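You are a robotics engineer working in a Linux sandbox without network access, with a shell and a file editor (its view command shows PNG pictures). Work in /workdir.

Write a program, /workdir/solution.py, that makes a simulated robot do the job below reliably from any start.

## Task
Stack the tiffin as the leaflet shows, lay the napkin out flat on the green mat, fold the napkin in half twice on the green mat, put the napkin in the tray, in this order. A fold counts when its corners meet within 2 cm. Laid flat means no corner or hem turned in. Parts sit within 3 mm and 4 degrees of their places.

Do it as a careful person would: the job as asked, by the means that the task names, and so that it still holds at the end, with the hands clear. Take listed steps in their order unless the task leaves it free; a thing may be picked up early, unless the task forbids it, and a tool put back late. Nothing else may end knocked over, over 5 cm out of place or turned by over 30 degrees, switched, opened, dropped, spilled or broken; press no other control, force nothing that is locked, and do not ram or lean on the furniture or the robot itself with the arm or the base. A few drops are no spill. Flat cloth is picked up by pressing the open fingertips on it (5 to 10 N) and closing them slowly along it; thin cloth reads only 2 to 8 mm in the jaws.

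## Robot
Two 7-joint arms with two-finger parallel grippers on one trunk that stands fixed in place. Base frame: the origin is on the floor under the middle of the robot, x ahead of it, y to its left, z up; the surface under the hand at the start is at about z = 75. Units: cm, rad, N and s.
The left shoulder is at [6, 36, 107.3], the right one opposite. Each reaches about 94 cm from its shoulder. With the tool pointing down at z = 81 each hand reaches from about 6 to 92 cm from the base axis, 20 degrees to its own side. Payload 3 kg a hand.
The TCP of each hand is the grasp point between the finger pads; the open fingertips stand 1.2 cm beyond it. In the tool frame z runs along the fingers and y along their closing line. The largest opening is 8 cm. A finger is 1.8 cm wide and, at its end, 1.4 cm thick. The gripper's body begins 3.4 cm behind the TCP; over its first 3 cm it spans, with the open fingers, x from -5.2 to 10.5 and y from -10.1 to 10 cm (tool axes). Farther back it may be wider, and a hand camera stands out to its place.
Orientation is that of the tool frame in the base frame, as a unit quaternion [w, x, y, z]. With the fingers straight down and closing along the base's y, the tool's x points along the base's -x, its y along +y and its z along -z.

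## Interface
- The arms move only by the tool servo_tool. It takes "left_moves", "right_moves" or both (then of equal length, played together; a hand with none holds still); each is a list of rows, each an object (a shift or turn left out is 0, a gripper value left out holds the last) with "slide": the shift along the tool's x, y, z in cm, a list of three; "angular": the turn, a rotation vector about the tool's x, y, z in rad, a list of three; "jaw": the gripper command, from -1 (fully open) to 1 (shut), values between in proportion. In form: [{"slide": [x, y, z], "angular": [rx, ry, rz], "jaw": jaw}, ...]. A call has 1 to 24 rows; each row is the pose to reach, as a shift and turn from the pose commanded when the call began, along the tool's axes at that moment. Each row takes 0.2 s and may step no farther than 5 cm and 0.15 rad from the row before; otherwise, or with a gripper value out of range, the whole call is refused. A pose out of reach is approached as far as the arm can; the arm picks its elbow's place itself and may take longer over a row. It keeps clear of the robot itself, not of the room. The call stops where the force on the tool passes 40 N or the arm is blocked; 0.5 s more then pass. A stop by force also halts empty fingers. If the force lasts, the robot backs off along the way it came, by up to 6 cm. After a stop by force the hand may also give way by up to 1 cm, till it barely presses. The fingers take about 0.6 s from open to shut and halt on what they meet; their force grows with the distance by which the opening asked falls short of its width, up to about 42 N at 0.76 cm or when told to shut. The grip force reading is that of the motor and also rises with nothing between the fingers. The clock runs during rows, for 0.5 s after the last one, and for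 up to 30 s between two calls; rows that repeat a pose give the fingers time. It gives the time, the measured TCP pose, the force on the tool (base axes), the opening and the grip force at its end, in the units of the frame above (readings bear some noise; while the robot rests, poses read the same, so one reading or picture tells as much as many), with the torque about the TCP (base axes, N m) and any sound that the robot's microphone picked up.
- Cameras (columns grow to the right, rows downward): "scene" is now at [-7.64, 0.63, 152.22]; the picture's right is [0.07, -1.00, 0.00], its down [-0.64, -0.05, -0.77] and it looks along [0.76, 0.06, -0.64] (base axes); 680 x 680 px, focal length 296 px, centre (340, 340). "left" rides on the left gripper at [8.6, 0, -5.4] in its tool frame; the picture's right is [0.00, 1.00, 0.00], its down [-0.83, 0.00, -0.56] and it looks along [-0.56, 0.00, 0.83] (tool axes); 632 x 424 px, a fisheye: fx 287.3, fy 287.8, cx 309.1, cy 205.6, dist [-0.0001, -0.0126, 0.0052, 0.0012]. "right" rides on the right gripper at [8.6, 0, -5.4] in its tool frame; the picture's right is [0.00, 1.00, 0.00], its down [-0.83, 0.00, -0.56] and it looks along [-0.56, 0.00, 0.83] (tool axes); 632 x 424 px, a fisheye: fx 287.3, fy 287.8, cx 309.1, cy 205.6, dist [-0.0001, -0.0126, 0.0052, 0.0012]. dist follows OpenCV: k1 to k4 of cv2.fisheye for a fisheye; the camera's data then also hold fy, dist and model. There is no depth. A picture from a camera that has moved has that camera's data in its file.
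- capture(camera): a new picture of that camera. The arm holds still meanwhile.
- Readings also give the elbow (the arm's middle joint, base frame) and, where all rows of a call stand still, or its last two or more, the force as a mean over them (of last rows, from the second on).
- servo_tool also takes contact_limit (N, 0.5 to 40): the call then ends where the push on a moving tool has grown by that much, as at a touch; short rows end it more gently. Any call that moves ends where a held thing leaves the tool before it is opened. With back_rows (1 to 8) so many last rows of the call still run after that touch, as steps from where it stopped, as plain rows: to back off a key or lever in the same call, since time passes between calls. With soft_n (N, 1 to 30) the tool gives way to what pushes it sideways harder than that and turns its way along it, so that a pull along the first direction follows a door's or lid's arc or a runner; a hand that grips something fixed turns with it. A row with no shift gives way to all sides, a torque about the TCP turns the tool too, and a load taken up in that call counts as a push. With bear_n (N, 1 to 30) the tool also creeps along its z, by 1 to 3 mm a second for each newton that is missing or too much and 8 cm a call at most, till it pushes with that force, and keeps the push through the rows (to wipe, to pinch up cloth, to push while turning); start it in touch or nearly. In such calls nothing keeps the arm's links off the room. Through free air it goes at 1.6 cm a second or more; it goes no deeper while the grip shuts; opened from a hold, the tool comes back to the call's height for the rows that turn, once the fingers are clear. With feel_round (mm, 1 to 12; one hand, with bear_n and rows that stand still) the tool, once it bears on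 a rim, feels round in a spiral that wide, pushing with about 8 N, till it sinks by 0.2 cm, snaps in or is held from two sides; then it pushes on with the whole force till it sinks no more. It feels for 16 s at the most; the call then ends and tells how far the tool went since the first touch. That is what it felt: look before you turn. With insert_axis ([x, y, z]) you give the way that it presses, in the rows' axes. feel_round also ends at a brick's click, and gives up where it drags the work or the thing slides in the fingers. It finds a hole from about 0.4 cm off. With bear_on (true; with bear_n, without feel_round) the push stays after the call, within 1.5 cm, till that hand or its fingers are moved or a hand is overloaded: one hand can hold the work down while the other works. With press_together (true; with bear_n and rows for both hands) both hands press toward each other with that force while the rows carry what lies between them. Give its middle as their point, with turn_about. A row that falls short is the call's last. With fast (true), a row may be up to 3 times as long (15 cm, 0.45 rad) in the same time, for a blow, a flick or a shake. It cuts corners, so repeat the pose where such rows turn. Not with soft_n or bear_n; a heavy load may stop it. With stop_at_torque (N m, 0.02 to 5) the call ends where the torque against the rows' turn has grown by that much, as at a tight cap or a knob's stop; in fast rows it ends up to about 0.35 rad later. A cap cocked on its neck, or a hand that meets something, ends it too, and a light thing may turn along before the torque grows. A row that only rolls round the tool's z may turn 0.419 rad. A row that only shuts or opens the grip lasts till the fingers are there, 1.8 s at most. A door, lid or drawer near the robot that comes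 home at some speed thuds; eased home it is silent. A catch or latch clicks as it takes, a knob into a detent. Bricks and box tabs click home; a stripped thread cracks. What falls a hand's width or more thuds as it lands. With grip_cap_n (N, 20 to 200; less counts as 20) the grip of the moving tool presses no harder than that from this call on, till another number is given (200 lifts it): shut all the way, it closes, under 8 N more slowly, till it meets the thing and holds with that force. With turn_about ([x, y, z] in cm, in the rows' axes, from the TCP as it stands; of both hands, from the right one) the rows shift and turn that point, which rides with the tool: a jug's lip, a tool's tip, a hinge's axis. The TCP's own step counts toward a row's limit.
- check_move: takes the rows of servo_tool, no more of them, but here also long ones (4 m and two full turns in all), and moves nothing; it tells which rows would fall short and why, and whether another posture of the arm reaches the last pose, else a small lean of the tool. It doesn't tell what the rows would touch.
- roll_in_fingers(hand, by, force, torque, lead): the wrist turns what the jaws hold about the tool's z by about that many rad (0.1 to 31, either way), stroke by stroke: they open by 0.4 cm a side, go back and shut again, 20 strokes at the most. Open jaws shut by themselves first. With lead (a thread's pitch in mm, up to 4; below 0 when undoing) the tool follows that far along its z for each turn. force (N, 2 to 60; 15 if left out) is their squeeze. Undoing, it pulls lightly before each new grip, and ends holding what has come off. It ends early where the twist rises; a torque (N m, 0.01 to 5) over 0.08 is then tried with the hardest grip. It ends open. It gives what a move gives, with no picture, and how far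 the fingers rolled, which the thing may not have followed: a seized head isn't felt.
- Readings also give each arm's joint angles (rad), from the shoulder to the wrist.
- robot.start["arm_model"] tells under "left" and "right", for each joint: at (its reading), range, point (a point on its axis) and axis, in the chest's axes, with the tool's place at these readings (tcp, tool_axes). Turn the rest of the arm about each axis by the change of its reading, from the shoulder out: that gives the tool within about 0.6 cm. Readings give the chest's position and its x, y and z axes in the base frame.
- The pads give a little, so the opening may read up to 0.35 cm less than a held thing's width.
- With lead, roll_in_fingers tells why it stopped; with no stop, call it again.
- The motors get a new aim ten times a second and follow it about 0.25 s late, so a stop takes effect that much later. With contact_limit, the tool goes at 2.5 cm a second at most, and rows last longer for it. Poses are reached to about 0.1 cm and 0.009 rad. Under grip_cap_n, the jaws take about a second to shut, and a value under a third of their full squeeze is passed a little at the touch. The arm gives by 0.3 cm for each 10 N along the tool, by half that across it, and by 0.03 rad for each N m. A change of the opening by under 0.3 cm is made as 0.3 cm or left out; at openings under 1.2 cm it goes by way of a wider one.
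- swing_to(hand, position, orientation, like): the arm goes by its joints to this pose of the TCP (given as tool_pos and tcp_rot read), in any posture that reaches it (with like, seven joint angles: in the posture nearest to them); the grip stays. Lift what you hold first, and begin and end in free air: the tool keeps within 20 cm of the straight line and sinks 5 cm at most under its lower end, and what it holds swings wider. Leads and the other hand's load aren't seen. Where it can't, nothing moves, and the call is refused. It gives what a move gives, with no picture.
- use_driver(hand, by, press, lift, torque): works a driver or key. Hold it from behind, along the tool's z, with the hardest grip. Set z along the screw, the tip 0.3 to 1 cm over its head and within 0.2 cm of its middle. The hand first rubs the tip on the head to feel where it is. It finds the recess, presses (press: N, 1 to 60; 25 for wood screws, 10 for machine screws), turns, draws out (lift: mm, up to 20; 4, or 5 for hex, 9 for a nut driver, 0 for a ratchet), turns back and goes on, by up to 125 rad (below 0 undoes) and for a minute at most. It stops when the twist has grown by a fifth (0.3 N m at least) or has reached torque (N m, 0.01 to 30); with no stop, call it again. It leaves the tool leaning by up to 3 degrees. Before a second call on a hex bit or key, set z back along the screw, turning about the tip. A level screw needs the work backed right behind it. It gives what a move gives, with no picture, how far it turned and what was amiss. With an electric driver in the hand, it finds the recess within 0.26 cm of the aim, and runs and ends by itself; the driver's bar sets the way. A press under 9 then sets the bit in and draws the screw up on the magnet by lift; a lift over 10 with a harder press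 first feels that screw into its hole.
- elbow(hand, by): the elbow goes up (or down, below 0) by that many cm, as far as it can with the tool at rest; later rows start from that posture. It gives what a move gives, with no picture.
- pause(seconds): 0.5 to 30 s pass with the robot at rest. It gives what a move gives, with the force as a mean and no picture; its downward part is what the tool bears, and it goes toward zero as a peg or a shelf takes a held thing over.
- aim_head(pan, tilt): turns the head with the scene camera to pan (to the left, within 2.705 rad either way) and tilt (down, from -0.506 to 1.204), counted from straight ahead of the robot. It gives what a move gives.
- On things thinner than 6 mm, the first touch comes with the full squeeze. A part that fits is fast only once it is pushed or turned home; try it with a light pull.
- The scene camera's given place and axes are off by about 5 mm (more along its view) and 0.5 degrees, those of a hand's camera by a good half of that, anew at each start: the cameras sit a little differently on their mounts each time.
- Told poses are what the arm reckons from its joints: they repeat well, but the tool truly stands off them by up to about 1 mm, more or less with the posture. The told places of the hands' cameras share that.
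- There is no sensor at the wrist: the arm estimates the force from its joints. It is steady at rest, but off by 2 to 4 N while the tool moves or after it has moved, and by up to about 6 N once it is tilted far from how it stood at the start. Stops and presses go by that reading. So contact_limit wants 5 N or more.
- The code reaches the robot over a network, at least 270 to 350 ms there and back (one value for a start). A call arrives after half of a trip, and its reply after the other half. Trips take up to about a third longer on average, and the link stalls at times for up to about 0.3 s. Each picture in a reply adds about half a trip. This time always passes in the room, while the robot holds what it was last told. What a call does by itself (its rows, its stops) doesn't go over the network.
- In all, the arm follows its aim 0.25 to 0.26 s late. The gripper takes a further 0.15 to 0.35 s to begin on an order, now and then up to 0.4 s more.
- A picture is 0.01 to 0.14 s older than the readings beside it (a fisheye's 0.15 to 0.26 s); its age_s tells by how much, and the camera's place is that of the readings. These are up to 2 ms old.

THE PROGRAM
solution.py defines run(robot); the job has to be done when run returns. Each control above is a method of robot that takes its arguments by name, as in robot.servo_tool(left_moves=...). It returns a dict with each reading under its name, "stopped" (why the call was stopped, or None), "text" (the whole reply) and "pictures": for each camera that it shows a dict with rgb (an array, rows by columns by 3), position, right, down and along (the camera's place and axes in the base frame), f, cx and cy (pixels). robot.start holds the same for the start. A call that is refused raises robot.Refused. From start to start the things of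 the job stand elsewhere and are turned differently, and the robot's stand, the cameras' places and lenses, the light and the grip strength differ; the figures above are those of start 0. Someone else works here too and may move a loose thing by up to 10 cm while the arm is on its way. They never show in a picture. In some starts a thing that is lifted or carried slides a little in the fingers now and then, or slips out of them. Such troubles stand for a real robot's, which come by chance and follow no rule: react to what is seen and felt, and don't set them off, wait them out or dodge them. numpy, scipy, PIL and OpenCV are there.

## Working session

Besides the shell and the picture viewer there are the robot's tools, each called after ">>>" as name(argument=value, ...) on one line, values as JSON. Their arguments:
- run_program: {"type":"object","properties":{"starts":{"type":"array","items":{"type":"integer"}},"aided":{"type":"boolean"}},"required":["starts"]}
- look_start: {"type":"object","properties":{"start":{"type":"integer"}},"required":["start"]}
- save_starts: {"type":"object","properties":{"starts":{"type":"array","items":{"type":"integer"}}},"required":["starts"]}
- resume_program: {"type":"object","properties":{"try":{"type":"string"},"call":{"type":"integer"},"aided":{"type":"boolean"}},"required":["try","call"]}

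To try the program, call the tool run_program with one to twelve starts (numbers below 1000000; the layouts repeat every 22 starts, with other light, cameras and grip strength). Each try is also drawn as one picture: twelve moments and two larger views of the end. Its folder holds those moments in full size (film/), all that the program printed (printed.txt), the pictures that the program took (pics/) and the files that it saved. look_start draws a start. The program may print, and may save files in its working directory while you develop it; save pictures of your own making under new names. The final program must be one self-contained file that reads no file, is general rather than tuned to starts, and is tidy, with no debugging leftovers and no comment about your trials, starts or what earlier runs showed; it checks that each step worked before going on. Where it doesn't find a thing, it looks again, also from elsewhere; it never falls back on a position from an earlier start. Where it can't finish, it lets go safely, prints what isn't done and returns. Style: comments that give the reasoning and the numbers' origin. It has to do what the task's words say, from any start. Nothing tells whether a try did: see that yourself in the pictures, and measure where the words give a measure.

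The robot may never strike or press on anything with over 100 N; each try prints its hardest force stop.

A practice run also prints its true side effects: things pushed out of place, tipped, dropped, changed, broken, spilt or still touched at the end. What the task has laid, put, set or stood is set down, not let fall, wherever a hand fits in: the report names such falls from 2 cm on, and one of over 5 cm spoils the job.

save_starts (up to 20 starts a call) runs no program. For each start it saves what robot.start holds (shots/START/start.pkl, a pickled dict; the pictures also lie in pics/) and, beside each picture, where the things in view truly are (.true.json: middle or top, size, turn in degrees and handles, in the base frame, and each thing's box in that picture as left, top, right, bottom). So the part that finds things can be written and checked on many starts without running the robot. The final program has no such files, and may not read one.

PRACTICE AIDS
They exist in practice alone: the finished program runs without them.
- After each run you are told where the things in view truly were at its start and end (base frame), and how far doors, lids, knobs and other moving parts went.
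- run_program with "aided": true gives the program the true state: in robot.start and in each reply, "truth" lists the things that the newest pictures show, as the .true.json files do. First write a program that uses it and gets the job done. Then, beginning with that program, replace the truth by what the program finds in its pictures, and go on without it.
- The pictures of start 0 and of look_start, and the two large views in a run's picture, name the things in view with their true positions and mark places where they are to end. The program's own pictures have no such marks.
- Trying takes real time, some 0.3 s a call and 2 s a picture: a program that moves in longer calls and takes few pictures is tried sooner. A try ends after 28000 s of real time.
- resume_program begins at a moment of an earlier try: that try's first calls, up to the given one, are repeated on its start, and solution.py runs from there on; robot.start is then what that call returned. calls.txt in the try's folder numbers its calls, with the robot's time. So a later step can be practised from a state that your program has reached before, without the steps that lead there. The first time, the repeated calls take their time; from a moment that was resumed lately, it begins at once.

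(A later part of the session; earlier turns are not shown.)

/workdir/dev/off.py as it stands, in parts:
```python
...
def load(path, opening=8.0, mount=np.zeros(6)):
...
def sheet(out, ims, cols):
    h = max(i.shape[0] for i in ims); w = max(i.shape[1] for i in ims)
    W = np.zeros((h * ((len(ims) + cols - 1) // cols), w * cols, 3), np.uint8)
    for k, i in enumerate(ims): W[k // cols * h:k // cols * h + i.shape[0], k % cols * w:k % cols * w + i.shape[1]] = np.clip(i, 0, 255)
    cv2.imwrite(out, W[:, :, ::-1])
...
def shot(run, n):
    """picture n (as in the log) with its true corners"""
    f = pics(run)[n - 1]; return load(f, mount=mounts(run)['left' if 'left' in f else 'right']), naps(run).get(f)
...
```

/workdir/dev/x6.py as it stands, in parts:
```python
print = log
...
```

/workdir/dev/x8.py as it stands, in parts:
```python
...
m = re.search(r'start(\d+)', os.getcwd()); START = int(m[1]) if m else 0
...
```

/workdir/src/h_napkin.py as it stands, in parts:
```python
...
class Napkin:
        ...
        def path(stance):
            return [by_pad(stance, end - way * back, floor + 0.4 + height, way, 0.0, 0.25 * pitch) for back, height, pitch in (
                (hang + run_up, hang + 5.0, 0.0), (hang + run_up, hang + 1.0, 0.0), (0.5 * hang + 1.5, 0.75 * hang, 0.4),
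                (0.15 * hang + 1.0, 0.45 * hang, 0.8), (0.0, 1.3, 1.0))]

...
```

```bash
cd /workdir; cat dev/z.py; cat dev/off.py; rm -f v/a.png; python3 - <<'E'
import cv2,glob,numpy as np
ims=[]
for s,n in ((137,20),(137,24),(135,24),(132,27),(139,25),(177,0)):
    fs=sorted(glob.glob(f'runs/074_start{s}/pics/*.png'))
    if n==0: continue
    print(len(fs),fs[:4])
E
grep -h "@ hanging" -A1 runs/074_start177/log.txt | cut -c1-100
```

```text
# usage: z.py RUN cols half px start:pic ...   (circles: where the true corners appear)
import sys; sys.path.insert(0,'/workdir/dev')
from off import *
ims=[]
for a in sys.argv[5:]:
    s,ns=a.split(':')
    for n in ns.split(','):
        P,C=shot('%s_start%s'%(sys.argv[1],s),int(n)); S=Sight(P,C[:,:2].mean(0))
        ims.append(zoom(P,C,S.centre if S.found else C[:,:2].mean(0),float(sys.argv[3]),float(sys.argv[4]),s+':'+n))
sheet('/workdir/v/a.png',ims,int(sys.argv[2]))
"""offline helpers: load the program's parts and saved pictures"""
import glob, json, sys, os
_src = ''.join(open(f).read() for f in sorted(glob.glob('/workdir/src/*.py')))
exec(compile(_src, 'src', 'exec'))
np.set_printoptions(suppress=True, linewidth=200, precision=2)
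def load(path, opening=8.0, mount=np.zeros(6)):
    path = path.replace('.png', '')
    d = json.load(open(path + '.json'))
    for k in ('position', 'right', 'down', 'along', 'dist'): d[k] = np.array(d[k], float)
    d['rgb'] = cv2.imread(path + '.png')[:, :, ::-1].copy()
    C = np.array([d['right'], d['down'], d['along']]).T
    c, s = math.cos(CAMERA_TILT), math.sin(CAMERA_TILT)
    L = np.array([[0, 1, 0], [-c, 0, -s], [-s, 0, c]]).T
    R = C @ L.T
    q = Rotation.from_matrix(R).as_quat()
    p = pose_from(d['position'] - R @ CAMERA, [q[3], *q[:3]], 0)
    P = Picture(d, p, opening, mount); P.path = path
    return P
def things(start):
    o = {}
    for f in ('scene', 'left', 'right'):
        for t in json.load(open(f'/workdir/shots/{start % 22}/pics/000_{f}.true.json'))['things']:
            o[t['name']] = np.array(t.get('centre', t.get('top')), float)
    return o
def pics(run, hand=None):
    return [f for f in sorted(glob.glob(f'/workdir/runs/{run}/pics/*_{hand or "*t"}.png')) if not os.path.basename(f).startswith('000')]
def sheet(out, ims, cols):
    h = max(i.shape[0] for i in ims); w = max(i.shape[1] for i in ims)
    W = np.zeros((h * ((len(ims) + cols - 1) // cols), w * cols, 3), np.uint8)
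    for k, i in enumerate(ims): W[k // cols * h:k // cols * h + i.shape[0], k % cols * w:k % cols * w + i.shape[1]] = np.clip(i, 0, 255)
    cv2.imwrite(out, W[:, :, ::-1])
import re
def cal(run):
    L=[load(f) for f in pics(run,'left')[:5]]; R=[load(f) for f in pics(run,'right')[:4]]
    return calibrate({'left':L[1:],'right':R},rough_mat(L[0]))
def truths(run):
    """picture path -> {name: (centre, tilt)} from the log"""
    lines=[l for l in open(f'/workdir/runs/{run}/log.txt') if l.startswith('  pic')]
    return {f:{m[0].strip():(np.array(eval(m[1])),float(m[2])) for m in re.findall(r'([a-z ]+) (\[[^\]]*\]) (\d+)\|',l[6:])} for f,l in zip(pics(run),lines)}
def draw(S, pic, label='', box=None, px=7, marks=()):
    c = S.centre if box is None else np.array(box[:2]); h = 23 if box is None else box[2]
    pl = Plan(c, h, 1 / px); im = np.ascontiguousarray(np.clip(pic.colours(pl.at(MAT + .15)) * 1.15, 0, 255)[::-1, ::-1]).astype(np.uint8); n = im.shape[0] - 1
    uv = lambda p: (int(round(n - (p[1] - pl.origin[1]) * px)), int(round(n - (p[0] - pl.origin[0]) * px)))
    for s in getattr(S, 'sides', []):
        cv2.line(im, uv(s.start + s.out * .5), uv(s.end + s.out * .5), (0, 255, 255) if s.hem > 0.4 else (255, 255, 0) if s.hem > 0.1 else (0, 0, 255), 1)
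        if s.length > 9: cv2.putText(im, '%.0f' % s.length, uv((s.start + s.end) / 2 + s.out * 2), 0, 0.35, (255, 255, 255), 1)
    for m in marks: cv2.circle(im, uv(m), 3, (255, 0, 255), -1)
    cv2.putText(im, '%s A%.0f %s' % (label, S.area, '' if getattr(S, 'whole', 0) else 'cut'), (3, 12), 0, 0.4, (255, 255, 0), 1)
    return im
def naps(run):
    """picture path -> true corners, from x6-style logs"""
    out = {}; fs = pics(run)
    for l in open(f'/workdir/runs/{run}/log.txt'):
        m = re.match(r'  pic(\d+) \w t\d+ (.*?) open', l)
        if m and int(m[1]) <= len(fs): out[fs[int(m[1]) - 1]] = np.array([[float(v) for v in p.split(',')] for p in m[2].split()])
    return out
def draw_tips(S, P, C=None, label='', px=7, half=20):
    c = S.centre; im = draw(S, P, label, box=(c[0], c[1], half), px=px); n = im.shape[0] - 1
    uv = lambda p: (int(round(n - (p[1] - c[1] + half) * px)), int(round(n - (p[0] - c[0] + half) * px)))
    for t in S.tips():
        col = (0, 255, 0) if t.likeness > 0.7 else (255, 255, 0)
        cv2.line(im, uv(t.place), uv(t.place + t.out * 1.5), col, 1); cv2.putText(im, '%d' % (t.likeness * 100), uv(t.place + t.out * 2.5 + (-.5, 1)), 0, 0.4, col, 1)
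    if C is not None:
        for p in C: cv2.circle(im, uv(p), 3, (0, 255, 255), 1)
    return im
def draw_square(S, P, C=None, label='', px=7, half=21):
    Q = Square(S); c = Q.centre; im = draw(S, P, label + ' fit%.2f ex%.1f g%.1f' % (Q.fit, Q.excess, Q.gaps.max()), box=(c[0], c[1], half), px=px); n = im.shape[0] - 1
    uv = lambda p: (int(round(n - (p[1] - c[1] + half) * px)), int(round(n - (p[0] - c[0] + half) * px)))
    for h, f, g in zip(Q.hems, Q.feet, Q.gaps):
        cv2.circle(im, uv(h), 1, (255, 255, 0) if g > 0.8 else (0, 0, 255), -1)
    if C is not None:
        for p in C: cv2.circle(im, uv(p), 3, (0, 255, 255), 1)
    return im
def mounts(run):
    l = open(f'/workdir/runs/{run}/log.txt').read()
    m = re.search(r'mounts (\[.*\])', l)
    return dict(zip(HANDS, np.array(eval(m[1])))) if m else {h: np.zeros(6) for h in HANDS}
def shot(run, n):
    """picture n (as in the log) with its true corners"""
    f = pics(run)[n - 1]; return load(f, mount=mounts(run)['left' if 'left' in f else 'right']), naps(run).get(f)
def zoom(P, C, c, half, px, label='', z=MAT + .15):
    pl = Plan(c, half, 1 / px); im = np.ascontiguousarray(np.clip(P.colours(pl.at(z)) * 1.15, 0, 255)[::-1, ::-1]).astype(np.uint8); n = im.shape[0] - 1
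    uv = lambda p: (int(round(n - (p[1] - pl.origin[1]) * px)), int(round(n - (p[0] - pl.origin[0]) * px)))
    for k, p in enumerate(C if C is not None else []):
        q = P.position[:2] + (p[:2] - P.position[:2]) * (P.position[2] - z) / (P.position[2] - MAT - p[2])
        cv2.circle(im, uv(q), 3, [(0, 255, 255), (255, 255, 0), (0, 0, 255), (255, 0, 255)][k], 1)
    cv2.putText(im, label, (3, 12), 0, 0.4, (255, 255, 0), 1)
    return im
34 ['runs/074_start137/pics/000_left.png', 'runs/074_start137/pics/000_right.png', 'runs/074_start137/pics/000_scene.png', 'runs/074_start137/pics/004_left.png']
34 ['runs/074_start137/pics/000_left.png', 'runs/074_start137/pics/000_right.png', 'runs/074_start137/pics/000_scene.png', 'runs/074_start137/pics/004_left.png']
35 ['runs/074_start135/pics/000_left.png', 'runs/074_start135/pics/000_right.png', 'runs/074_start135/pics/000_scene.png', 'runs/074_start135/pics/004_left.png']
34 ['runs/074_start132/pics/000_left.png', 'runs/074_start132/pics/000_right.png', 'runs/074_start132/pics/000_scene.png', 'runs/074_start132/pics/004_left.png']
30 ['runs/074_start139/pics/000_left.png', 'runs/074_start139/pics/000_right.png', 'runs/074_start139/pics/000_scene.png', 'runs/074_start139/pics/004_left.png']
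   @ hanging
  pic24 r t673 75.6,-17.3,3.2 74.7,-16.6,2.6 76.6,-17.6,5.4 76.4,-17.4,3.7 open 0.09 top 16.2 sides 
--
   @ hanging
  pic28 r t725 65.2,-33.3,14.7 64.4,-34.8,14.5 67.3,-32.5,18.1 66.8,-33.6,17.5 open 0.11 top 18.1 si
```

```bash
cd /workdir; rm -f v/a.png; python3 - <<'E'
import sys; sys.path.insert(0,'dev')
from off import *
ims=[]
for s,n in ((137,20),(137,24),(135,24),(132,27),(139,25),(177,24)):
    P,C=shot('074_start%d'%s,n)
    im=cv2.imread(P.path+'.png')[:,:,::-1]
    ims.append(cv2.resize(im,None,fx=0.75,fy=0.75))
sheet('v/a.png',ims,3)
E
```

```text
(no output)
```

View /workdir/v/a.png

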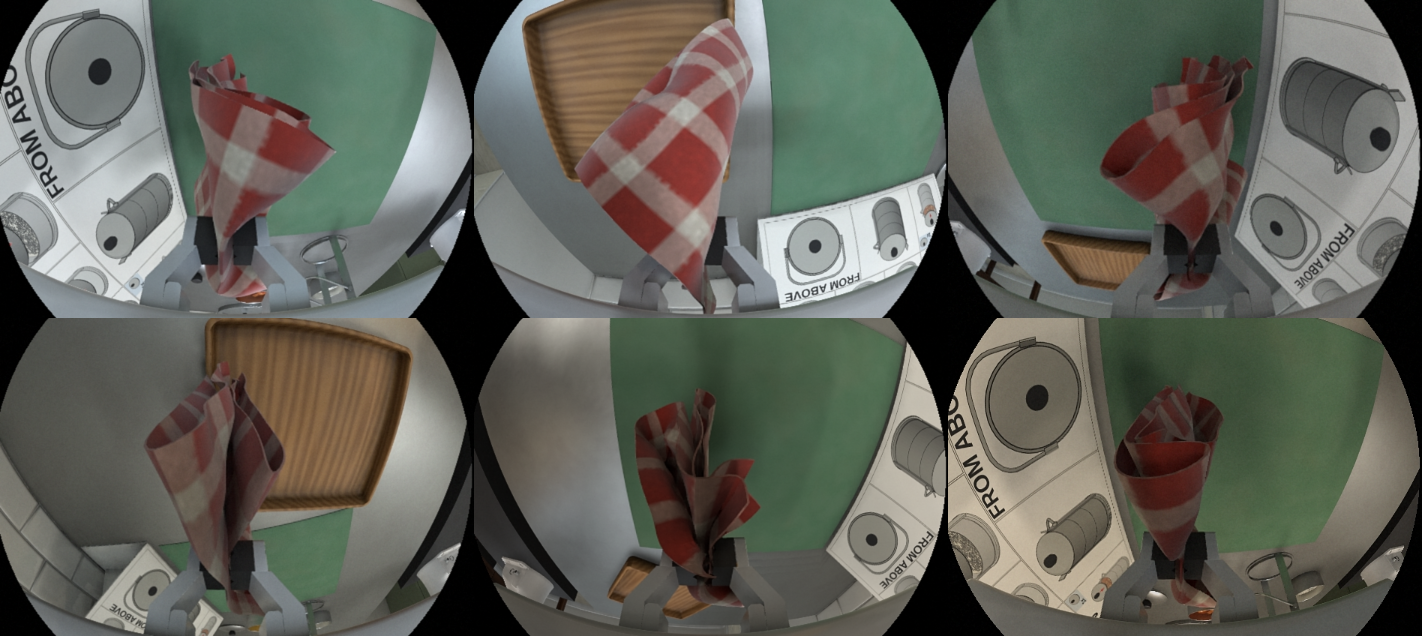

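```bash
cd /workdir; sed -e 's/  */ /g' runs/074_start134/log.txt | cut -c1-220 | sed -n '12,70p'
```

```text
 . lay True (0.17 0.2)
 pic13 r t134 59.1,1.1,0.5 74.9,14.7,0.1 57.9,-6.7,0.1 73.2,-14.2,0.1 open 0.48 top 4.4 sides [20.9 27.3 17. 20.8] max 28.9
second ([59.28 1.22] [-0.98 0.22] 0.96) [62.63 -0.02 76.74 0.59 0.21 0.14] 5.4
 . gather True (0.17 0.2)
tight 19.5 20.15 (1.5 -2.4 0.3) (1.5 3.0 0.4)
 . lay True (0.17 0.2)
 pic14 r t192 78.5,-12.6,0.1 74.7,12.4,0.3 48.1,8.3,-0.1 53.9,-15.5,0.4 open 0.9 top 2.0 sides [25.3 26.9 24.5 24.8] max 36.9
> turn_over
 joints l (51.91 7.04 76.57) (0.77 0.56 -0.18 2.2 0.24 0.39 1.84) (0.5 1.1 -1.2)
 !! 207.4 ['stopped in row 13 (left hand): the force on the tool passed its limit at 40 N (the readings are from after the stop); the commanded pose is now the measured one']
 . gather False (0.0 0.23)
 joints l (52.61 7.02 89.34) (0.83 0.28 -0.27 2.22 0.12 0.66 1.92) (0.8 1.5 0.8)
 joints r (57.14 -12.51 76.57) (0.53 0.59 -0.09 2.13 0.13 0.42 -1.47) (0.4 1.3 4.8)
 !! 216.7 ['left hand out of reach, approached as far as the arm can: row 1 (row 1: the arm would meet the other arm; short by 0.7 cm and 0.0 rad)']
 pic15 r t240 78.5,-12.6,0.1 74.7,12.4,0.3 48.4,8.3,-0.1 56.0,-13.5,1.8 open 0.87 top 2.6 sides [25.3 26.6 23.2 22.6] max 36.6
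> turn_over
 . gather False (0.0 0.35)
 joints l (52.8 7.21 85.99) (0.86 0.36 -0.3 2.22 0.18 0.59 1.87) (0.2 -1.0 1.2)
 joints r (60.05 -10.39 76.56) (0.42 0.65 0.02 2.0 -0.02 0.48 -1.46) (-4.7 -1.6 7.6)
 !! 260.5 ['left hand out of reach, approached as far as the arm can: row 6 (row 6: the arm would meet the other arm; short by 0.6 cm and 0.0 rad)']
 joints l (52.8 7.21 85.97) (0.86 0.36 -0.3 2.22 0.18 0.59 1.87) (0.2 -0.9 1.2)
 joints r (60.05 -10.39 76.56) (0.42 0.65 0.02 2.0 -0.02 0.48 -1.46) (-4.6 -1.5 7.6)
 !! 261.6 ['left hand out of reach, approached as far as the arm can: row 1 (row 1: the arm would meet the other arm; short by 3.7 cm and 0.0 rad)']
 pic16 r t281 78.5,-12.6,0.1 74.7,12.5,0.3 48.4,7.8,-0.1 58.1,-12.2,1.4 open 0.81 top 2.1 sides [25.4 26.7 22.3 20.4] max 36.4
> turn_over
 . gather False (0.0 0.41)
 joints l (52.71 7.15 86.75) (0.92 0.34 -0.36 2.22 0.22 0.6 1.85) (0.3 -1.3 -1.8)
 joints r (62.56 -10.71 76.56) (0.29 0.7 0.13 1.91 -0.16 0.54 -1.48) (-3.9 -3.0 6.1)
 !! 302.5 ['left hand out of reach, approached as far as the arm can: row 1 (row 1: the arm would meet the other arm; short by 3.4 cm and 0.0 rad)']
 pic17 r t322 78.5,-12.7,0.1 74.6,12.7,0.3 48.6,7.6,-0.1 61.7,-10.8,2.2 open 0.78 top 2.2 sides [25.7 26.5 22.7 17. ] max 36.1
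> turn_over
> open_up
tip right ([48.92 7.51] [-0.83 0.55] 0.91) False
 . gather False (4.55 0.0)
 pic18 r t351 78.5,-12.7,0.1 74.6,12.7,0.3 48.4,7.5,-0.1 61.6,-10.8,2.2 open 0.78 top 2.2 sides [25.7 26.7 22.7 17.1] max 36.3
> turn_over
> open_up
tip right ([48.72 7.36] [-0.86 0.5 ] 0.92) False
 . gather False (4.55 0.0)
 pic19 r t380 78.5,-12.7,0.1 74.6,12.7,0.3 48.9,7.4,-0.1 61.6,-10.8,2.2 open 0.77 top 2.2 sides [25.7 26.2 22.3 17.1] max 35.8
> turn_over
> open_up
tip right ([49.13 7.18] [-0.87 0.5 ] 0.88) False
 . gather True (4.55 0.2)
 pic20 l t409 71.8,4.9,1.5 62.2,1.1,1.7 44.9,-11.3,1.9 55.8,0.7,0.3 open 0.44 top 3.4 sides [10.3 21.3 16.3 16.6] max 31.4
second ([72.3 4.58] [0.78 0.62] 0.67) [70.02 3.72 76.55 0.53 0. 0. ] 3.84
 . gather True (0.23 0.2)
tight 29.43 29.85 (0.9 -1.7 2.0) (0.0 1.3 0.4)
 . lay True (0.23 0.2)
 pic21 r t457 76.2,13.3,3.9 56.7,-0.6,1.0 74.1,-13.2,2.4 59.4,-1.8,2.6 open 0.36 top 4.0 sides [24.1 21.5 18.6 22.6] max 26.6
second ([56.9 -1.19] [-1. 0.06] 0.0) [60.34 -1.87 76.55 0.62 0. 0. ] 5.4
 . gather True (0.23 0.23)
tight 20.28 21.34 (2.4 -3.6 0.5) (0.9 3.5 -0.1)
 . lay True (0.23 0.23)
 pic22 r t516 78.0,11.6,0.3 76.2,-12.1,1.5 55.0,-11.2,0.0 78.6,-10.0,0.8 open 0.42 top 2.7 sides [23.8 21.3 23.6 21.6] max 32.4
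> open_up
tip right ([ 57.1 -14.19] [-0.52 -0.85] 0.16) False
 . gather True (3.45 0.26)
 pic23 l t548 65.6,11.1,0.3 56.8,2.9,0.1 43.7,-14.8,2.8 64.6,-8.2,0.6 open 0.38 top 4.2 sides [12. 22.2 22. 19.3] max 34.0
```

```bash
cd /workdir; for s in 138 139 195; do echo == $s; sed -e 's/  */ /g' runs/074_start$s/log.txt | grep -n -B3 -A3 -E "FLIP|SWING|meet the other|stopped" | cut -c1-230 | head -42; done
```

```text
== 138
8- pic12 l t86 59.8,7.8,2.4 57.3,17.8,0.6 51.3,3.0,0.1 38.7,0.5,2.0 open 0.42 top 4.8 sides [10.5 16. 13. 22.3] max 25.4
9-second ([57.33 17.68] [0.66 0.76] 0.94) [54.92 16.72 76.55 0.77 0. 0. ] 4.5
10- joints l (56.76 14.95 76.56) (-0.23 0.68 0.56 2.14 -0.75 0.52 1.67) (0.3 -1.1 -0.2)
11: !! 100.9 ['stopped in row 16 (left hand): the force on the tool passed its limit at 40 N (the readings are from after the stop); the commanded pose is now the measured one']
12- . gather True (0.18 0.22)
13-tight 25.37 29.94 (0.5 -1.8 -1.3) (-0.2 1.5 2.2)
14- . lay True (0.18 0.22)
--
16-second ([56.07 11.51] [-0.87 -0.5 ] 0.0) [58.51 11.41 76.74 0.49 0.22 0.12] 5.4
17- . gather True (0.18 0.55)
18-tight 19.93 22.11 (0.6 -3.6 -0.3) (-0.6 4.5 -0.5)
19: FLIP left True 172.6 from ([ 45.87 19.73 102.08 1.57 -0.45 0. ] (-1.44 0.16 1.8 2.2 0.02 1.4 1.96)) to (70.28 19.68 79.2) [1.57 0.3 0. ] (-2.22 -0.86 2.5 1.88 0.95 0.39 1.24)
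20- . lay True (0.18 0.22)
21:SWING left (-2.59 -0.34 1.97 2.0 0.37 1.02 -0.79)
22: FLIP left False 191.5 from ([ 55.82 65.8 102.08 0. 0. 0.01] (-2.59 -0.34 1.97 2.0 0.37 1.02 -0.79)) to (56.05 66.0 101.99) [0. 0. 0.] (-0.58 0.16 0.04 2.01 -0.0 0.98 -0.54)
23- pic14 l t201 77.8,-4.7,0.6 77.3,19.6,0.1 61.2,10.3,0.1 55.2,1.7,1.3 open 0.71 top 2.7 sides [24.3 18.6 10.6 23.5] max 28.5
24-> turn_over
25-> open_up
--
33- pic16 r t290 56.9,10.2,0.1 75.4,23.8,3.1 58.9,6.0,0.4 74.8,-7.9,1.0 open 0.45 top 4.0 sides [23.2 24.4 21.1 25.5] max 31.8
34-second ([57.36 10.25] [-0.97 0.23] 0.57) [60.66 9. 76.74 0.57 0.21 0.13] 5.4
35- . gather True (0.44 0.67)
36: !! 313.4 ['stopped in row 3 (right hand): the held thing left the tool; the commanded pose is now the measured one']
37-tight 19.5 29.84 (1.4 0.2 0.4) (-0.5 0.6 0.8)
38- . lay False (0.44 0.0)
39- pic17 l t361 60.8,14.2,0.1 56.0,10.8,2.4 62.1,18.4,0.2 59.1,6.3,0.0 open 0.21 top 4.9 sides [ 6.3 10. 12.5 8.1] max 12.5
40-> open_up
41-tip right ([64.77 8.4 ] [ 0.98 -0.19] 0.89) False
42- . gather True (7.99 0.22)
43: FLIP left True 395.4 from ([ 55.9 65.96 102.2 0. -0. 0. ] (-1.72 0.45 1.29 1.99 -0.5 1.08 -0.2)) to (51.71 16.03 98.91) [-0.14 -0.2 0.03] (-1.57 -0.16 1.94 2.18 0.21 1.11 0.11)
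44- pic18 l t395 47.5,5.0,2.1 48.7,15.9,0.0 55.3,7.3,0.4 36.3,-1.7,-0.1 open 0.27 top 4.1 sides [11.2 10.8 21. 13.2] max 21.5
45: FLIP left False 399.7 from ([51.71 16.03 98.91 -0.14 -0.2 0.03] (-1.57 -0.16 1.94 2.18 0.21 1.11 0.11)) to (56.03 66.03 101.94) [0. 0. 0.] (-1.7 0.46 1.28 1.98 -0.5 1.08 -0.2)
46: FLIP left True 412.1 from ([ 56.01 66.02 101.94 0. -0. -0. ] (-1.7 0.46 1.28 1.98 -0.5 1.08 -0.2)) to (51.73 7.97 99.79) [-0.17 -0.21 0.03] (-1.61 -0.3 2.07 2.02 0.35 1.2 0.12)
47- pic19 l t412 47.5,5.0,2.0 48.8,15.9,0.0 55.3,7.3,0.4 36.3,-1.6,-0.2 open 0.28 top 3.6 sides [11.2 10.8 21. 13.2] max 21.5
48-> open_up
49-tip right ([34.94 -5.06] [-0.6 -0.8] 0.06) False
50: FLIP left False 416.6 from ([51.73 7.97 99.79 -0.17 -0.21 0.04] (-1.61 -0.3 2.07 2.02 0.35 1.2 0.12)) to (56.01 66.03 102.11) [0. 0. 0.] (-1.71 0.46 1.29 1.98 -0.51 1.08 -0.2)
51- . gather True (7.99 0.74)
52: FLIP left True 451.8 from ([ 56. 66.03 102.09 0. 0. 0. ] (-1.71 0.46 1.29 1.98 -0.51 1.08 -0.2)) to (51.71 15.97 98.97) [-0.14 -0.2 0.03] (-1.55 -0.17 1.92 2.18 0.22 1.12 0.1)
53- pic20 l t451 42.0,2.4,-0.1 55.6,3.9,0.7 54.1,11.0,0.1 41.3,-3.2,3.8 open 0.27 top 5.1 sides [13.7 7.3 19.5 6.9] max 19.5
54-second ([53.49 11.64] [0.93 0.36] 0.88) [50.8 11.61 76.74 0.68 -0.19 -0.16] 4.5
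55: FLIP left False 456.0 from ([51.71 15.97 98.97 -0.14 -0.2 0.03] (-1.55 -0.17 1.92 2.18 0.22 1.12 0.1)) to (56.05 66.08 101.9) [0. 0. 0.] (-1.7 0.46 1.27 1.98 -0.5 1.07 -0.2)
== 139
16- !! 153.6 ["right hand out of reach, approached as far as the arm can: row 2 (row 2: the arm would meet the robot's body; short by 0.6 cm and 0.0 rad)"]
17- . gather True (0.19 0.17)
18-tight 20.16 20.79 (-1.9 -1.8 0.7) (-0.3 0.4 -0.8)
19: FLIP left True 173.2 from ([ 45.76 19.02 102.14 1.57 -0.4 -0.01] (-1.48 0.23 1.87 2.24 -0.05 1.34 2.03)) to (70.11 18.99 79.17) [1.57 0.3 0. ] (-2.25 -0.84 2.54 1.88 0.89 0.36 1.28)
20- . lay True (0.19 0.14)
21:SWING left (-2.6 -0.34 1.98 2.0 0.37 1.03 -0.79)
22: FLIP left False 194.1 from ([ 55.82 65.91 102.05 0. 0. 0. ] (-2.6 -0.34 1.98 2.0 0.37 1.03 -0.79)) to (55.99 65.97 102.0) [0. 0. 0.] (-0.57 0.16 0.03 2.01 -0.01 0.98 -0.53)
23- pic14 l t207 79.0,-2.8,0.1 79.5,18.0,2.4 55.8,7.0,0.1 55.9,1.7,1.3 open 0.66 top 2.8 sides [20.9 26.2 5.4 23.6] max 28.7
24-> turn_over
25-> open_up
== 195
15- . gather False (0.19 0.0)
16- joints l (75.56 32.03 78.19) (-0.15 0.89 0.23 1.51 -0.1 0.82 1.17) (-0.8 -0.4 -1.2)
17- joints r (57.2 22.38 76.49) (1.05 1.22 -0.36 0.97 0.4 1.01 0.22) (-0.3 -1.6 4.2)
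18: !! 151.9 ['right hand out of reach, approached as far as the arm can: row 1 (row 1: the arm would meet the other arm; short by 3.5 cm and 0.0 rad)']
19- joints l (75.55 32.03 78.19) (-0.15 0.89 0.23 1.51 -0.1 0.82 1.17) (-0.9 -0.5 -1.3)
20- joints r (57.08 22.41 76.44) (1.06 1.22 -0.36 0.97 0.4 1.02 0.22) (-1.0 -0.7 4.0)
21: !! 153.5 ['right hand out of reach, approached as far as the arm can: row 1 (row 1: the arm would meet the other arm; short by 4.1 cm and 0.0 rad)']
22- pic14 r t153 54.4,20.6,0.9 76.4,33.9,2.7 57.9,17.2,0.1 70.0,9.0,1.2 open 0.44 top 3.3 sides [25.8 25.1 14.7 19.4] max 25.8
23-second ([55.39 20.73] [-0.99 0.14] 0.61) [58.41 20.26 76.55 0.51 0. 0. ] 5.4
24- joints l (75.55 32.03 78.19) (-0.15 0.89 0.23 1.51 -0.1 0.82 1.17) (-0.8 -0.5 -1.5)
25- joints r (57.08 22.4 76.44) (1.06 1.22 -0.36 0.97 0.4 1.02 0.22) (-1.0 -0.7 4.0)
26: !! 155.0 ['right hand out of reach, approached as far as the arm can: row 1 (row 1: the arm would meet the other arm; short by 3.8 cm and 0.0 rad)']
27- joints l (75.55 32.03 78.19) (-0.15 0.89 0.23 1.51 -0.1 0.82 1.17) (-0.8 -0.6 -1.4)
28- joints r (57.15 22.37 76.45) (1.05 1.21 -0.36 0.98 0.4 1.01 0.22) (-0.3 -2.6 5.0)
29: !! 156.6 ['right hand out of reach, approached as far as the arm can: row 1 (row 1: the arm would meet the other arm; short by 4.1 cm and 0.0 rad)']
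30- . gather False (0.19 4.99)
31- joints l (75.55 32.03 78.19) (-0.15 0.89 0.23 1.51 -0.1 0.82 1.17) (-0.8 -0.6 -1.3)
32- joints r (57.07 22.49 76.44) (1.05 1.22 -0.36 0.96 0.39 1.02 0.22) (-1.1 -0.3 3.8)
33: !! 159.6 ['right hand out of reach, approached as far as the arm can: row 1 (row 1: the arm would meet the other arm; short by 2.1 cm and 0.0 rad)']
34- joints l (75.55 32.03 78.19) (-0.15 0.89 0.23 1.51 -0.1 0.82 1.17) (-0.9 -0.5 -1.3)
35- joints r (57.07 22.49 76.44) (1.05 1.22 -0.36 0.96 0.39 1.02 0.22) (-1.0 -0.3 3.7)
36: !! 160.7 ['right hand out of reach, approached as far as the arm can: row 1 (row 1: the arm would meet the other arm; short by 4.1 cm and 0.0 rad)']
37- pic15 l t180 55.8,19.7,1.8 76.1,34.2,2.3 58.9,15.8,0.5 70.1,8.8,1.2 open 0.44 top 3.3 sides [25. 25.3 13.2 18. ] max 26.1
38-> open_up
39-tip right ([71.27 3.63] [ 0.3 -0.95] 0.18) False
```

```bash
cd /workdir; python3 - <<'E'
import json,numpy as np,math
for s in range(22):
    o={}
    for f in ('scene','left','right'):
        for t in json.load(open(f'shots/{s}/pics/000_{f}.true.json'))['things']: o[t['name']]=t
    t=o['tray']; m=[v for k,v in o.items() if 'mat' in k][0]
    c=np.array(t['centre'][:2]); mc=np.array(m.get('centre',m.get('top'))[:2]); d=c-[0,mc[1]]
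    th=t.get('turn',t.get('turn_deg'))
    print(s,np.round(mc,1),np.round(d,1),th, 'from side+1 centre %.0f'%math.degrees(math.atan2(d[1]+8.2,d[0]-69.8)),'side-1 %.0f'%math.degrees(math.atan2(d[1]-5.4,d[0]-69.8)))
E
cat dev/mk.sh dev/ed.py; cat dev/m5.py | head -60
```

```text
0 [66.5  2.5] [ 56.5 -32.5] None from side+1 centre -119 side-1 -109
1 [66.6 -7.5] [ 60.5 -31.9] None from side+1 centre -111 side-1 -104
2 [66.5  2.5] [ 59.4 -33.3] None from side+1 centre -113 side-1 -105
3 [66.5  2.5] [ 59.9 -30.7] None from side+1 centre -114 side-1 -105
4 [66.5  2.5] [ 54.6 -32.4] None from side+1 centre -122 side-1 -112
5 [66.5  2.5] [ 60.7 -32. ] None from side+1 centre -111 side-1 -104
6 [66.5 12.5] [ 58.6 -30.2] None from side+1 centre -117 side-1 -107
7 [66.5 12.5] [ 52.4 -34.1] None from side+1 centre -124 side-1 -114
8 [66.5  2.5] [ 61.4 -36.1] None from side+1 centre -107 side-1 -101
9 [66.5 12.5] [ 60.3 -33.6] None from side+1 centre -111 side-1 -104
10 [66.5  2.5] [ 56.2 -32.9] None from side+1 centre -119 side-1 -110
11 [66.5 12.5] [ 61.3 -31.5] None from side+1 centre -110 side-1 -103
12 [66.5 12.5] [ 57.9 -32.3] None from side+1 centre -116 side-1 -108
13 [66.5  2.5] [ 57.4 -34. ] None from side+1 centre -116 side-1 -107
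14 [66.5  2.5] [ 60.8 -35.1] None from side+1 centre -108 side-1 -103
15 [66.5  2.5] [ 60.7 -32.7] None from side+1 centre -110 side-1 -103
16 [66.5 12.5] [ 60.8 -32. ] None from side+1 centre -111 side-1 -104
17 [66.5  2.5] [ 54.1 -35.2] None from side+1 centre -120 side-1 -111
18 [66.5 12.5] [ 61.6 -32. ] None from side+1 centre -109 side-1 -102
19 [66.5 22.5] [ 54.8 -35.1] None from side+1 centre -119 side-1 -110
20 [66.5 12.5] [ 53.6 -30.6] None from side+1 centre -126 side-1 -114
21 [66.5  2.5] [ 58.2 -33.4] None from side+1 centre -115 side-1 -107
#!/bin/bash
cd /workdir; cat src/[a-y]_*.py dev/dbg.py $(for x in "$@"; do echo dev/$x.py; done) > solution.py; python3 -c "import ast;ast.parse(open('solution.py').read())"
def sub(f, a, b):
    f = '/workdir/' + f
    s = open(f).read(); assert s.count(a) == 1, (f, a, s.count(a)); open(f, 'w').write(s.replace(a, b))
def block(f, start, end, text):
    f = '/workdir/' + f
    s = open(f).read(); a = s.index(start); b = s.index(end, a + 1) if end else len(s)
    open(f, 'w').write(s[:a] + text + s[b:])
G, H, F, D = 'src/g_cloth.py', 'src/h_napkin.py', 'src/f_sight.py', 'src/d_cell.py'
exec(open('/workdir/dev/mockbase.py').read())
print = lambda *a: None
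Napkin.peek = lambda *a: None
_st = Fingers.stance
def st_(self, *a, **k):
    r = _st(self, *a, **k); _print('      stance', r and (r[0], r[1][3:].round(2))); return r
Fingers.stance = st_
for y0, sh in itertools.product((2.5, -7.5, 12.5, 22.5), (-0.7, 0.7)):
    m, cell, n = setup(y0); _print('=====', y0, sh)
    m.poly, m.square = sq(51.2, y0 - 15.1, 0, 25.8)
    n.find_tray()
    s = n.look(); Q = Square(s); Q.shear = sh
    m.stage = 'across'; t = m.t; m.poly = rect(63.2, 76.5, n.lane - 13.6, n.lane + 13.6); m.square = (np.array([49.4, y0 - 15.1]), 0); st = n.fold_across(Q); _print('across', st and (st.tips.round(1).ravel()), round(m.t - t))
    m.stage = 'along'; t = m.t; m.poly = rect(63.2, 76.5, n.lane - 13.6, n.lane - 0.5) if sh < 0 else rect(63.2, 76.5, n.lane + 0.5, n.lane + 13.6); q = n.fold_along(st); _print('along', q, round(m.t - t))
    q = Quarter(n.look(), n.stripes, n.side)
    for k in (0, 1 if sh < 0 else 3, 2):
        m.stage = 'tray%d' % k; t = m.t; turn = nearest_turn(n.tray[1] - bearing(q.out[0]), 0.0, PI / 2); _print('carry', k, n.carry(q, n.tray[0], turn, TRAY_FLOOR, k), round(m.t - t))
    for k, v in m.worst.items(): _print('   ', k, v)
```

```bash
cd /workdir; python3 - <<'E'
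import json,numpy as np,math
for s in range(22):
    o={}
    for f in ('scene','left','right'):
        for t in json.load(open(f'shots/{s}/pics/000_{f}.true.json'))['things']: o[t['name']]=t
    t=o['tray']
    if s==0: print(t); print(o['napkin'])
    print(s,t['centre'][:2],[v for k,v in t.items() if 'turn' in k or 'yaw' in k],end=' | ')
E
cat dev/mockbase.py; cat dev/dbg.py
```

```text
{'name': 'tray', 'centre': [56.5, -30.0, 76.4], 'size': [21.0, 21.0, 2.8], 'yaw': -106.0, 'tilt': 0, 'foot_top_z': [75.0, 77.8], 'box': [103, 8, 286, 201]}
{'name': 'napkin', 'centre': [84.3, -33.9, 76.7], 'corners': [[74.8, -33.7, 75.4], [80.8, -43.4, 76.9], [91.6, -40.3, 75.1], [87.9, -24.3, 75.5]], 'top_z': 80.7, 'own_corners': [[83.0, -24.0, 75.3], [88.5, -30.8, 75.1], [91.6, -40.3, 75.1], [76.8, -33.1, 75.1]], 'lies_open': 0.26, 'box': [151, 221, 258, 291]}
0 [56.5, -30.0] [-106.0] | 1 [60.5, -39.4] [-93.0] | 2 [59.4, -30.8] [-108.0] | 3 [59.9, -28.2] [-92.0] | 4 [54.6, -29.9] [-96.0] | 5 [60.7, -29.5] [-99.0] | 6 [58.6, -17.7] [-87.0] | 7 [52.4, -21.6] [-118.0] | 8 [61.4, -33.6] [-87.0] | 9 [60.3, -21.1] [-99.0] | 10 [56.2, -30.4] [-97.0] | 11 [61.3, -19.0] [-84.0] | 12 [57.9, -19.8] [-97.0] | 13 [57.4, -31.5] [-71.0] | 14 [60.8, -32.6] [-77.0] | 15 [60.7, -30.2] [-74.0] | 16 [60.8, -19.5] [-96.0] | 17 [54.1, -32.7] [-98.0] | 18 [61.6, -19.5] [-79.0] | 19 [54.8, -12.6] [-121.0] | 20 [53.6, -18.1] [-93.0] | 21 [58.2, -30.9] [-67.0] | """dry run of the napkin code: ideal arms, painted pictures"""
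exec(open('/workdir/dev/off.py').read())
SHAKE = True; START = 0
class Mock:
    def __init__(s, y0):
        s.y0 = y0; s.P = {h: np.array([58., 30 * SIDE[h], 105]) for h in HANDS}; s.R = {h: np.diag([-1., 1, -1]) for h in HANDS}; s.w = {h: 8. for h in HANDS}
        s.t = 0; s.start = s.reply(); s.poly = np.array([(83,-24),(87.7,-24),(89,-30),(91.6,-40.3),(82,-44.5),(75,-34),(83,-29)]) + (0, y0 - 2.5); s.cell = None; s.square = (np.zeros(2), 0.3); s.worst = {}
    def reply(s, stopped=None):
        r = {'stopped': stopped, 'text': '', 'time_s': s.t}
        for h in HANDS:
            q = Rotation.from_matrix(s.R[h]).as_quat(); r[h + '_tool_pos'] = s.P[h].copy(); r[h + '_tcp_rot'] = [q[3], *q[:3]]; r[h + '_gripper_width'] = s.w[h]; r[h + '_wrist_force'] = 0; r[h + '_joint angles'] = [0, 0, 0, 2, 0, 1, 0]
        return r
    def servo_tool(s, contact_limit=None, bear_n=None, fast=False, **m):
        stop = None; paths = {}
        for h in HANDS:
            rows = m.get(h + '_moves')
            if not rows: continue
            assert 1 <= len(rows) <= 24
            P0, R0 = s.P[h], s.R[h]; s.t += 0.2 * len(rows) / len(m) + 0.8 / len(m)
            for r in rows:
                P = P0 + R0 @ r['slide']; R = R0 @ Rotation.from_rotvec(r['angular']).as_matrix()
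                assert dist(P, s.P[h]) <= (15 if fast else 5) and np.linalg.norm(Rotation.from_matrix(s.R[h].T @ R).as_rotvec()) <= 0.15, (h, P, s.P[h])
                s.P[h], s.R[h] = P, R
                if 'jaw' in r: s.w[h] = max(4 * (1 - r['jaw']), 0.2)
                q = Rotation.from_matrix(R).as_quat(); p = pose_from(P, [q[3], *q[:3]], s.cell.arms.at[h][3])
                if s.cell.obstacles:
                    for k, v, bad in (('stretch', stretch(h, p), lambda v: v > 71), ('clear', -s.cell.clearance(p, s.w[h]), lambda v: v > -0.3), ('wrist', SIDE[h] * (p[3] - azimuth(h, p)), lambda v: v > 2.1)):
                        key = (s.stage, h, k)
                        if bad(v) and v > s.worst.get(key, (-99,))[0]: s.worst[key] = (round(v, 2), p.round(2))
                if contact_limit and P[2] < 76.5: stop = 'touch'; break
                if contact_limit and P[2] > 90 and dist(s.P['left'], s.P['right']) > 23: stop = 'touch'; break
                paths.setdefault(h, []).append((p, s.w[h]))
        n = max([len(v) for v in paths.values()] + [0])
        for i in range(n):
            pp = {h: paths[h][min(i, len(paths[h]) - 1)] if h in paths else (pose_from(s.P[h], s.reply()[h + '_tcp_rot'], 0), 0) for h in HANDS}
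            if dist(pp['left'][0][:3], pp['right'][0][:3]) < 40:
                mi, ha = hand_boxes(pp['left'][1]); pts = np.concatenate([a + b * box_points(*[(-1, 1)] * 3, (5, 5, 5)) for a, b in zip(mi, ha)]); pts = pp['left'][0][:3] + pts @ tool_axes(pp['left'][0]).T
                mi, ha = hand_boxes(pp['right'][1]); g = np.linalg.norm(np.maximum(np.abs(((pts - pp['right'][0][:3]) @ tool_axes(pp['right'][0]))[:, None] - mi) - ha, 0), axis=-1).min()
                key = (s.stage, 'hands')
                if g < 3.5 and -g > s.worst.get(key, (-99,))[0]: s.worst[key] = (round(-g, 2), pp['left'][0].round(2), pp['right'][0].round(2))
        return s.reply(stop)
    def capture(s, camera):
        c, n = math.cos(CAMERA_TILT), math.sin(CAMERA_TILT); C = s.R[camera] @ np.array([[0, 1, 0], [-c, 0, -n], [-n, 0, c]]).T
        d = dict(position=s.P[camera] + s.R[camera] @ CAMERA, right=C[:, 0], down=C[:, 1], along=C[:, 2], f=287.3, fy=287.8, cx=309.1, cy=205.6, dist=np.zeros(4), rgb=np.full((424, 632, 3), 150, np.uint8))
        p = Picture(d, s.cell.arms.at[camera], 8, np.zeros(6))
        def paint(poly, z, col):
            pts = np.concatenate([np.linspace(a, b, 30) for a, b in zip(poly, np.roll(poly, -1, 0))]); cv2.fillPoly(d['rgb'], [(p.project(lifted(pts, z)) * 16).astype(np.int32)], col, shift=4)
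        paint(turned(lifted(rect(-10.5, 10.5, -10.5, 10.5), 0), -0.3)[:, :2] + (57, s.y0 - 33), TRAY_RIM, (160, 120, 80)); keep = d['rgb'].copy(); paint(s.poly, 75.4, (170, 60, 55)); mask = (d['rgb'] != keep).any(-1)
        o, a = s.square
        for k in range(-3, 13):
            for r in (rect(1 + 2.92 * k, 1.9 + 2.92 * k, -9, 36), rect(-9, 36, 1 + 2.92 * k, 1.9 + 2.92 * k)): paint(turned(lifted(r, 0), a)[:, :2] + o, 75.4, (190, 150, 140))
        d['rgb'][~mask] = keep[~mask]
        return {'pictures': {camera: d}}
rect = lambda a, b, c, d: np.array([(a, c), (b, c), (b, d), (a, d)], float)

import builtins; _print = builtins.print
def sq(x, y, a, far=27.2, near=0): return turned(lifted(rect(near, far, 0, 27.2), 0), a)[:, :2] + (x, y), (np.array([x, y]), a)
def setup(y0):
    m = Mock(y0); cell = m.cell = Cell(m); cell.mat = np.array([66.55, y0, 0, 32.4, 34.8]); m.stage = 'start'
    leaflet = box_points((0, 0), (-23, 23), (0, 27), count=(1, 24, 14)); leaflet[:, 0] = 16.6 + 0.6 * leaflet[:, 2]; cell.obstacles['leaflet'] = leaflet + (66.55, y0, 75)
    t = Tiffin(cell); t.axis = cell.mat[:2] + (-8.5, 24.5); t.bail = 0.0; t.count = 4; t.note_obstacles()
    n = Napkin(cell); n.place = cell.mat[:2].copy()
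    return m, cell, n


# ======== dev only
np.set_printoptions(suppress=True, linewidth=200)
def _r(x):
    if isinstance(x, (np.ndarray, np.floating, float)): return np.round(x, 2)
    if isinstance(x, dict): return {k: _r(v) for k, v in x.items()}
    if isinstance(x, (tuple, list)): return '(' + ' '.join(str(_r(v)) for v in x) + ')'
    return x
def run(robot):
    import traceback
    try:
        main(robot)
    except GiveUp as e:
        log('GIVEUP', e)
    except Exception:
        log('CRASH', traceback.format_exc()[-900:])
def log(*a):
    with open('log.txt', 'a') as f:
        f.write(' '.join(str(_r(x)) for x in a).replace('array', '') + '\n')

_note = Arms.note
def note(self, r):
    extra = [l for l in r['text'].split('\n') if not l.startswith(('left_', 'right_', 'time_s', 'chest', 'head', 'taken', 'left joints', 'right joints', 'truth', 'stops so far'))]
    if extra and r.get('stopped') is not None and 'changed by as much' not in r['stopped'] or (extra and not r.get('stopped') and hasattr(self, 'reply')):
        log('   !!', r.get('time_s'), str(extra)[:300])
    return _note(self, r)
Arms.note = note

def truth(r, name, key='centre'):
    for t in r.get('truth', []):
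        if t['name'] == name and key in t:
            return t

def nap(a, cam, tag=''):
    r = a.robot.capture(camera=cam)
    t = truth(r, 'napkin')
    if t:
        c = np.array(t['own_corners'])
        log('   NAP', tag, t['own_corners'], 'open', t['lies_open'], 'top', t['top_z'], 'sides', np.round(np.linalg.norm(c - np.roll(c, -1, 0), axis=1), 1))
        return c
    log('   NAP', tag, 'not seen')

def say(a, tag, hands=HANDS):
    r = a.reply
    for h in hands:
        log(tag, h, 't', r['time_s'], a.at[h], 'F', r[h + '_wrist_force'], 'w', r[h + '_gripper_width'], 'q7', r[h + '_joint angles'][6], (r['stopped'] or '')[:20])
```

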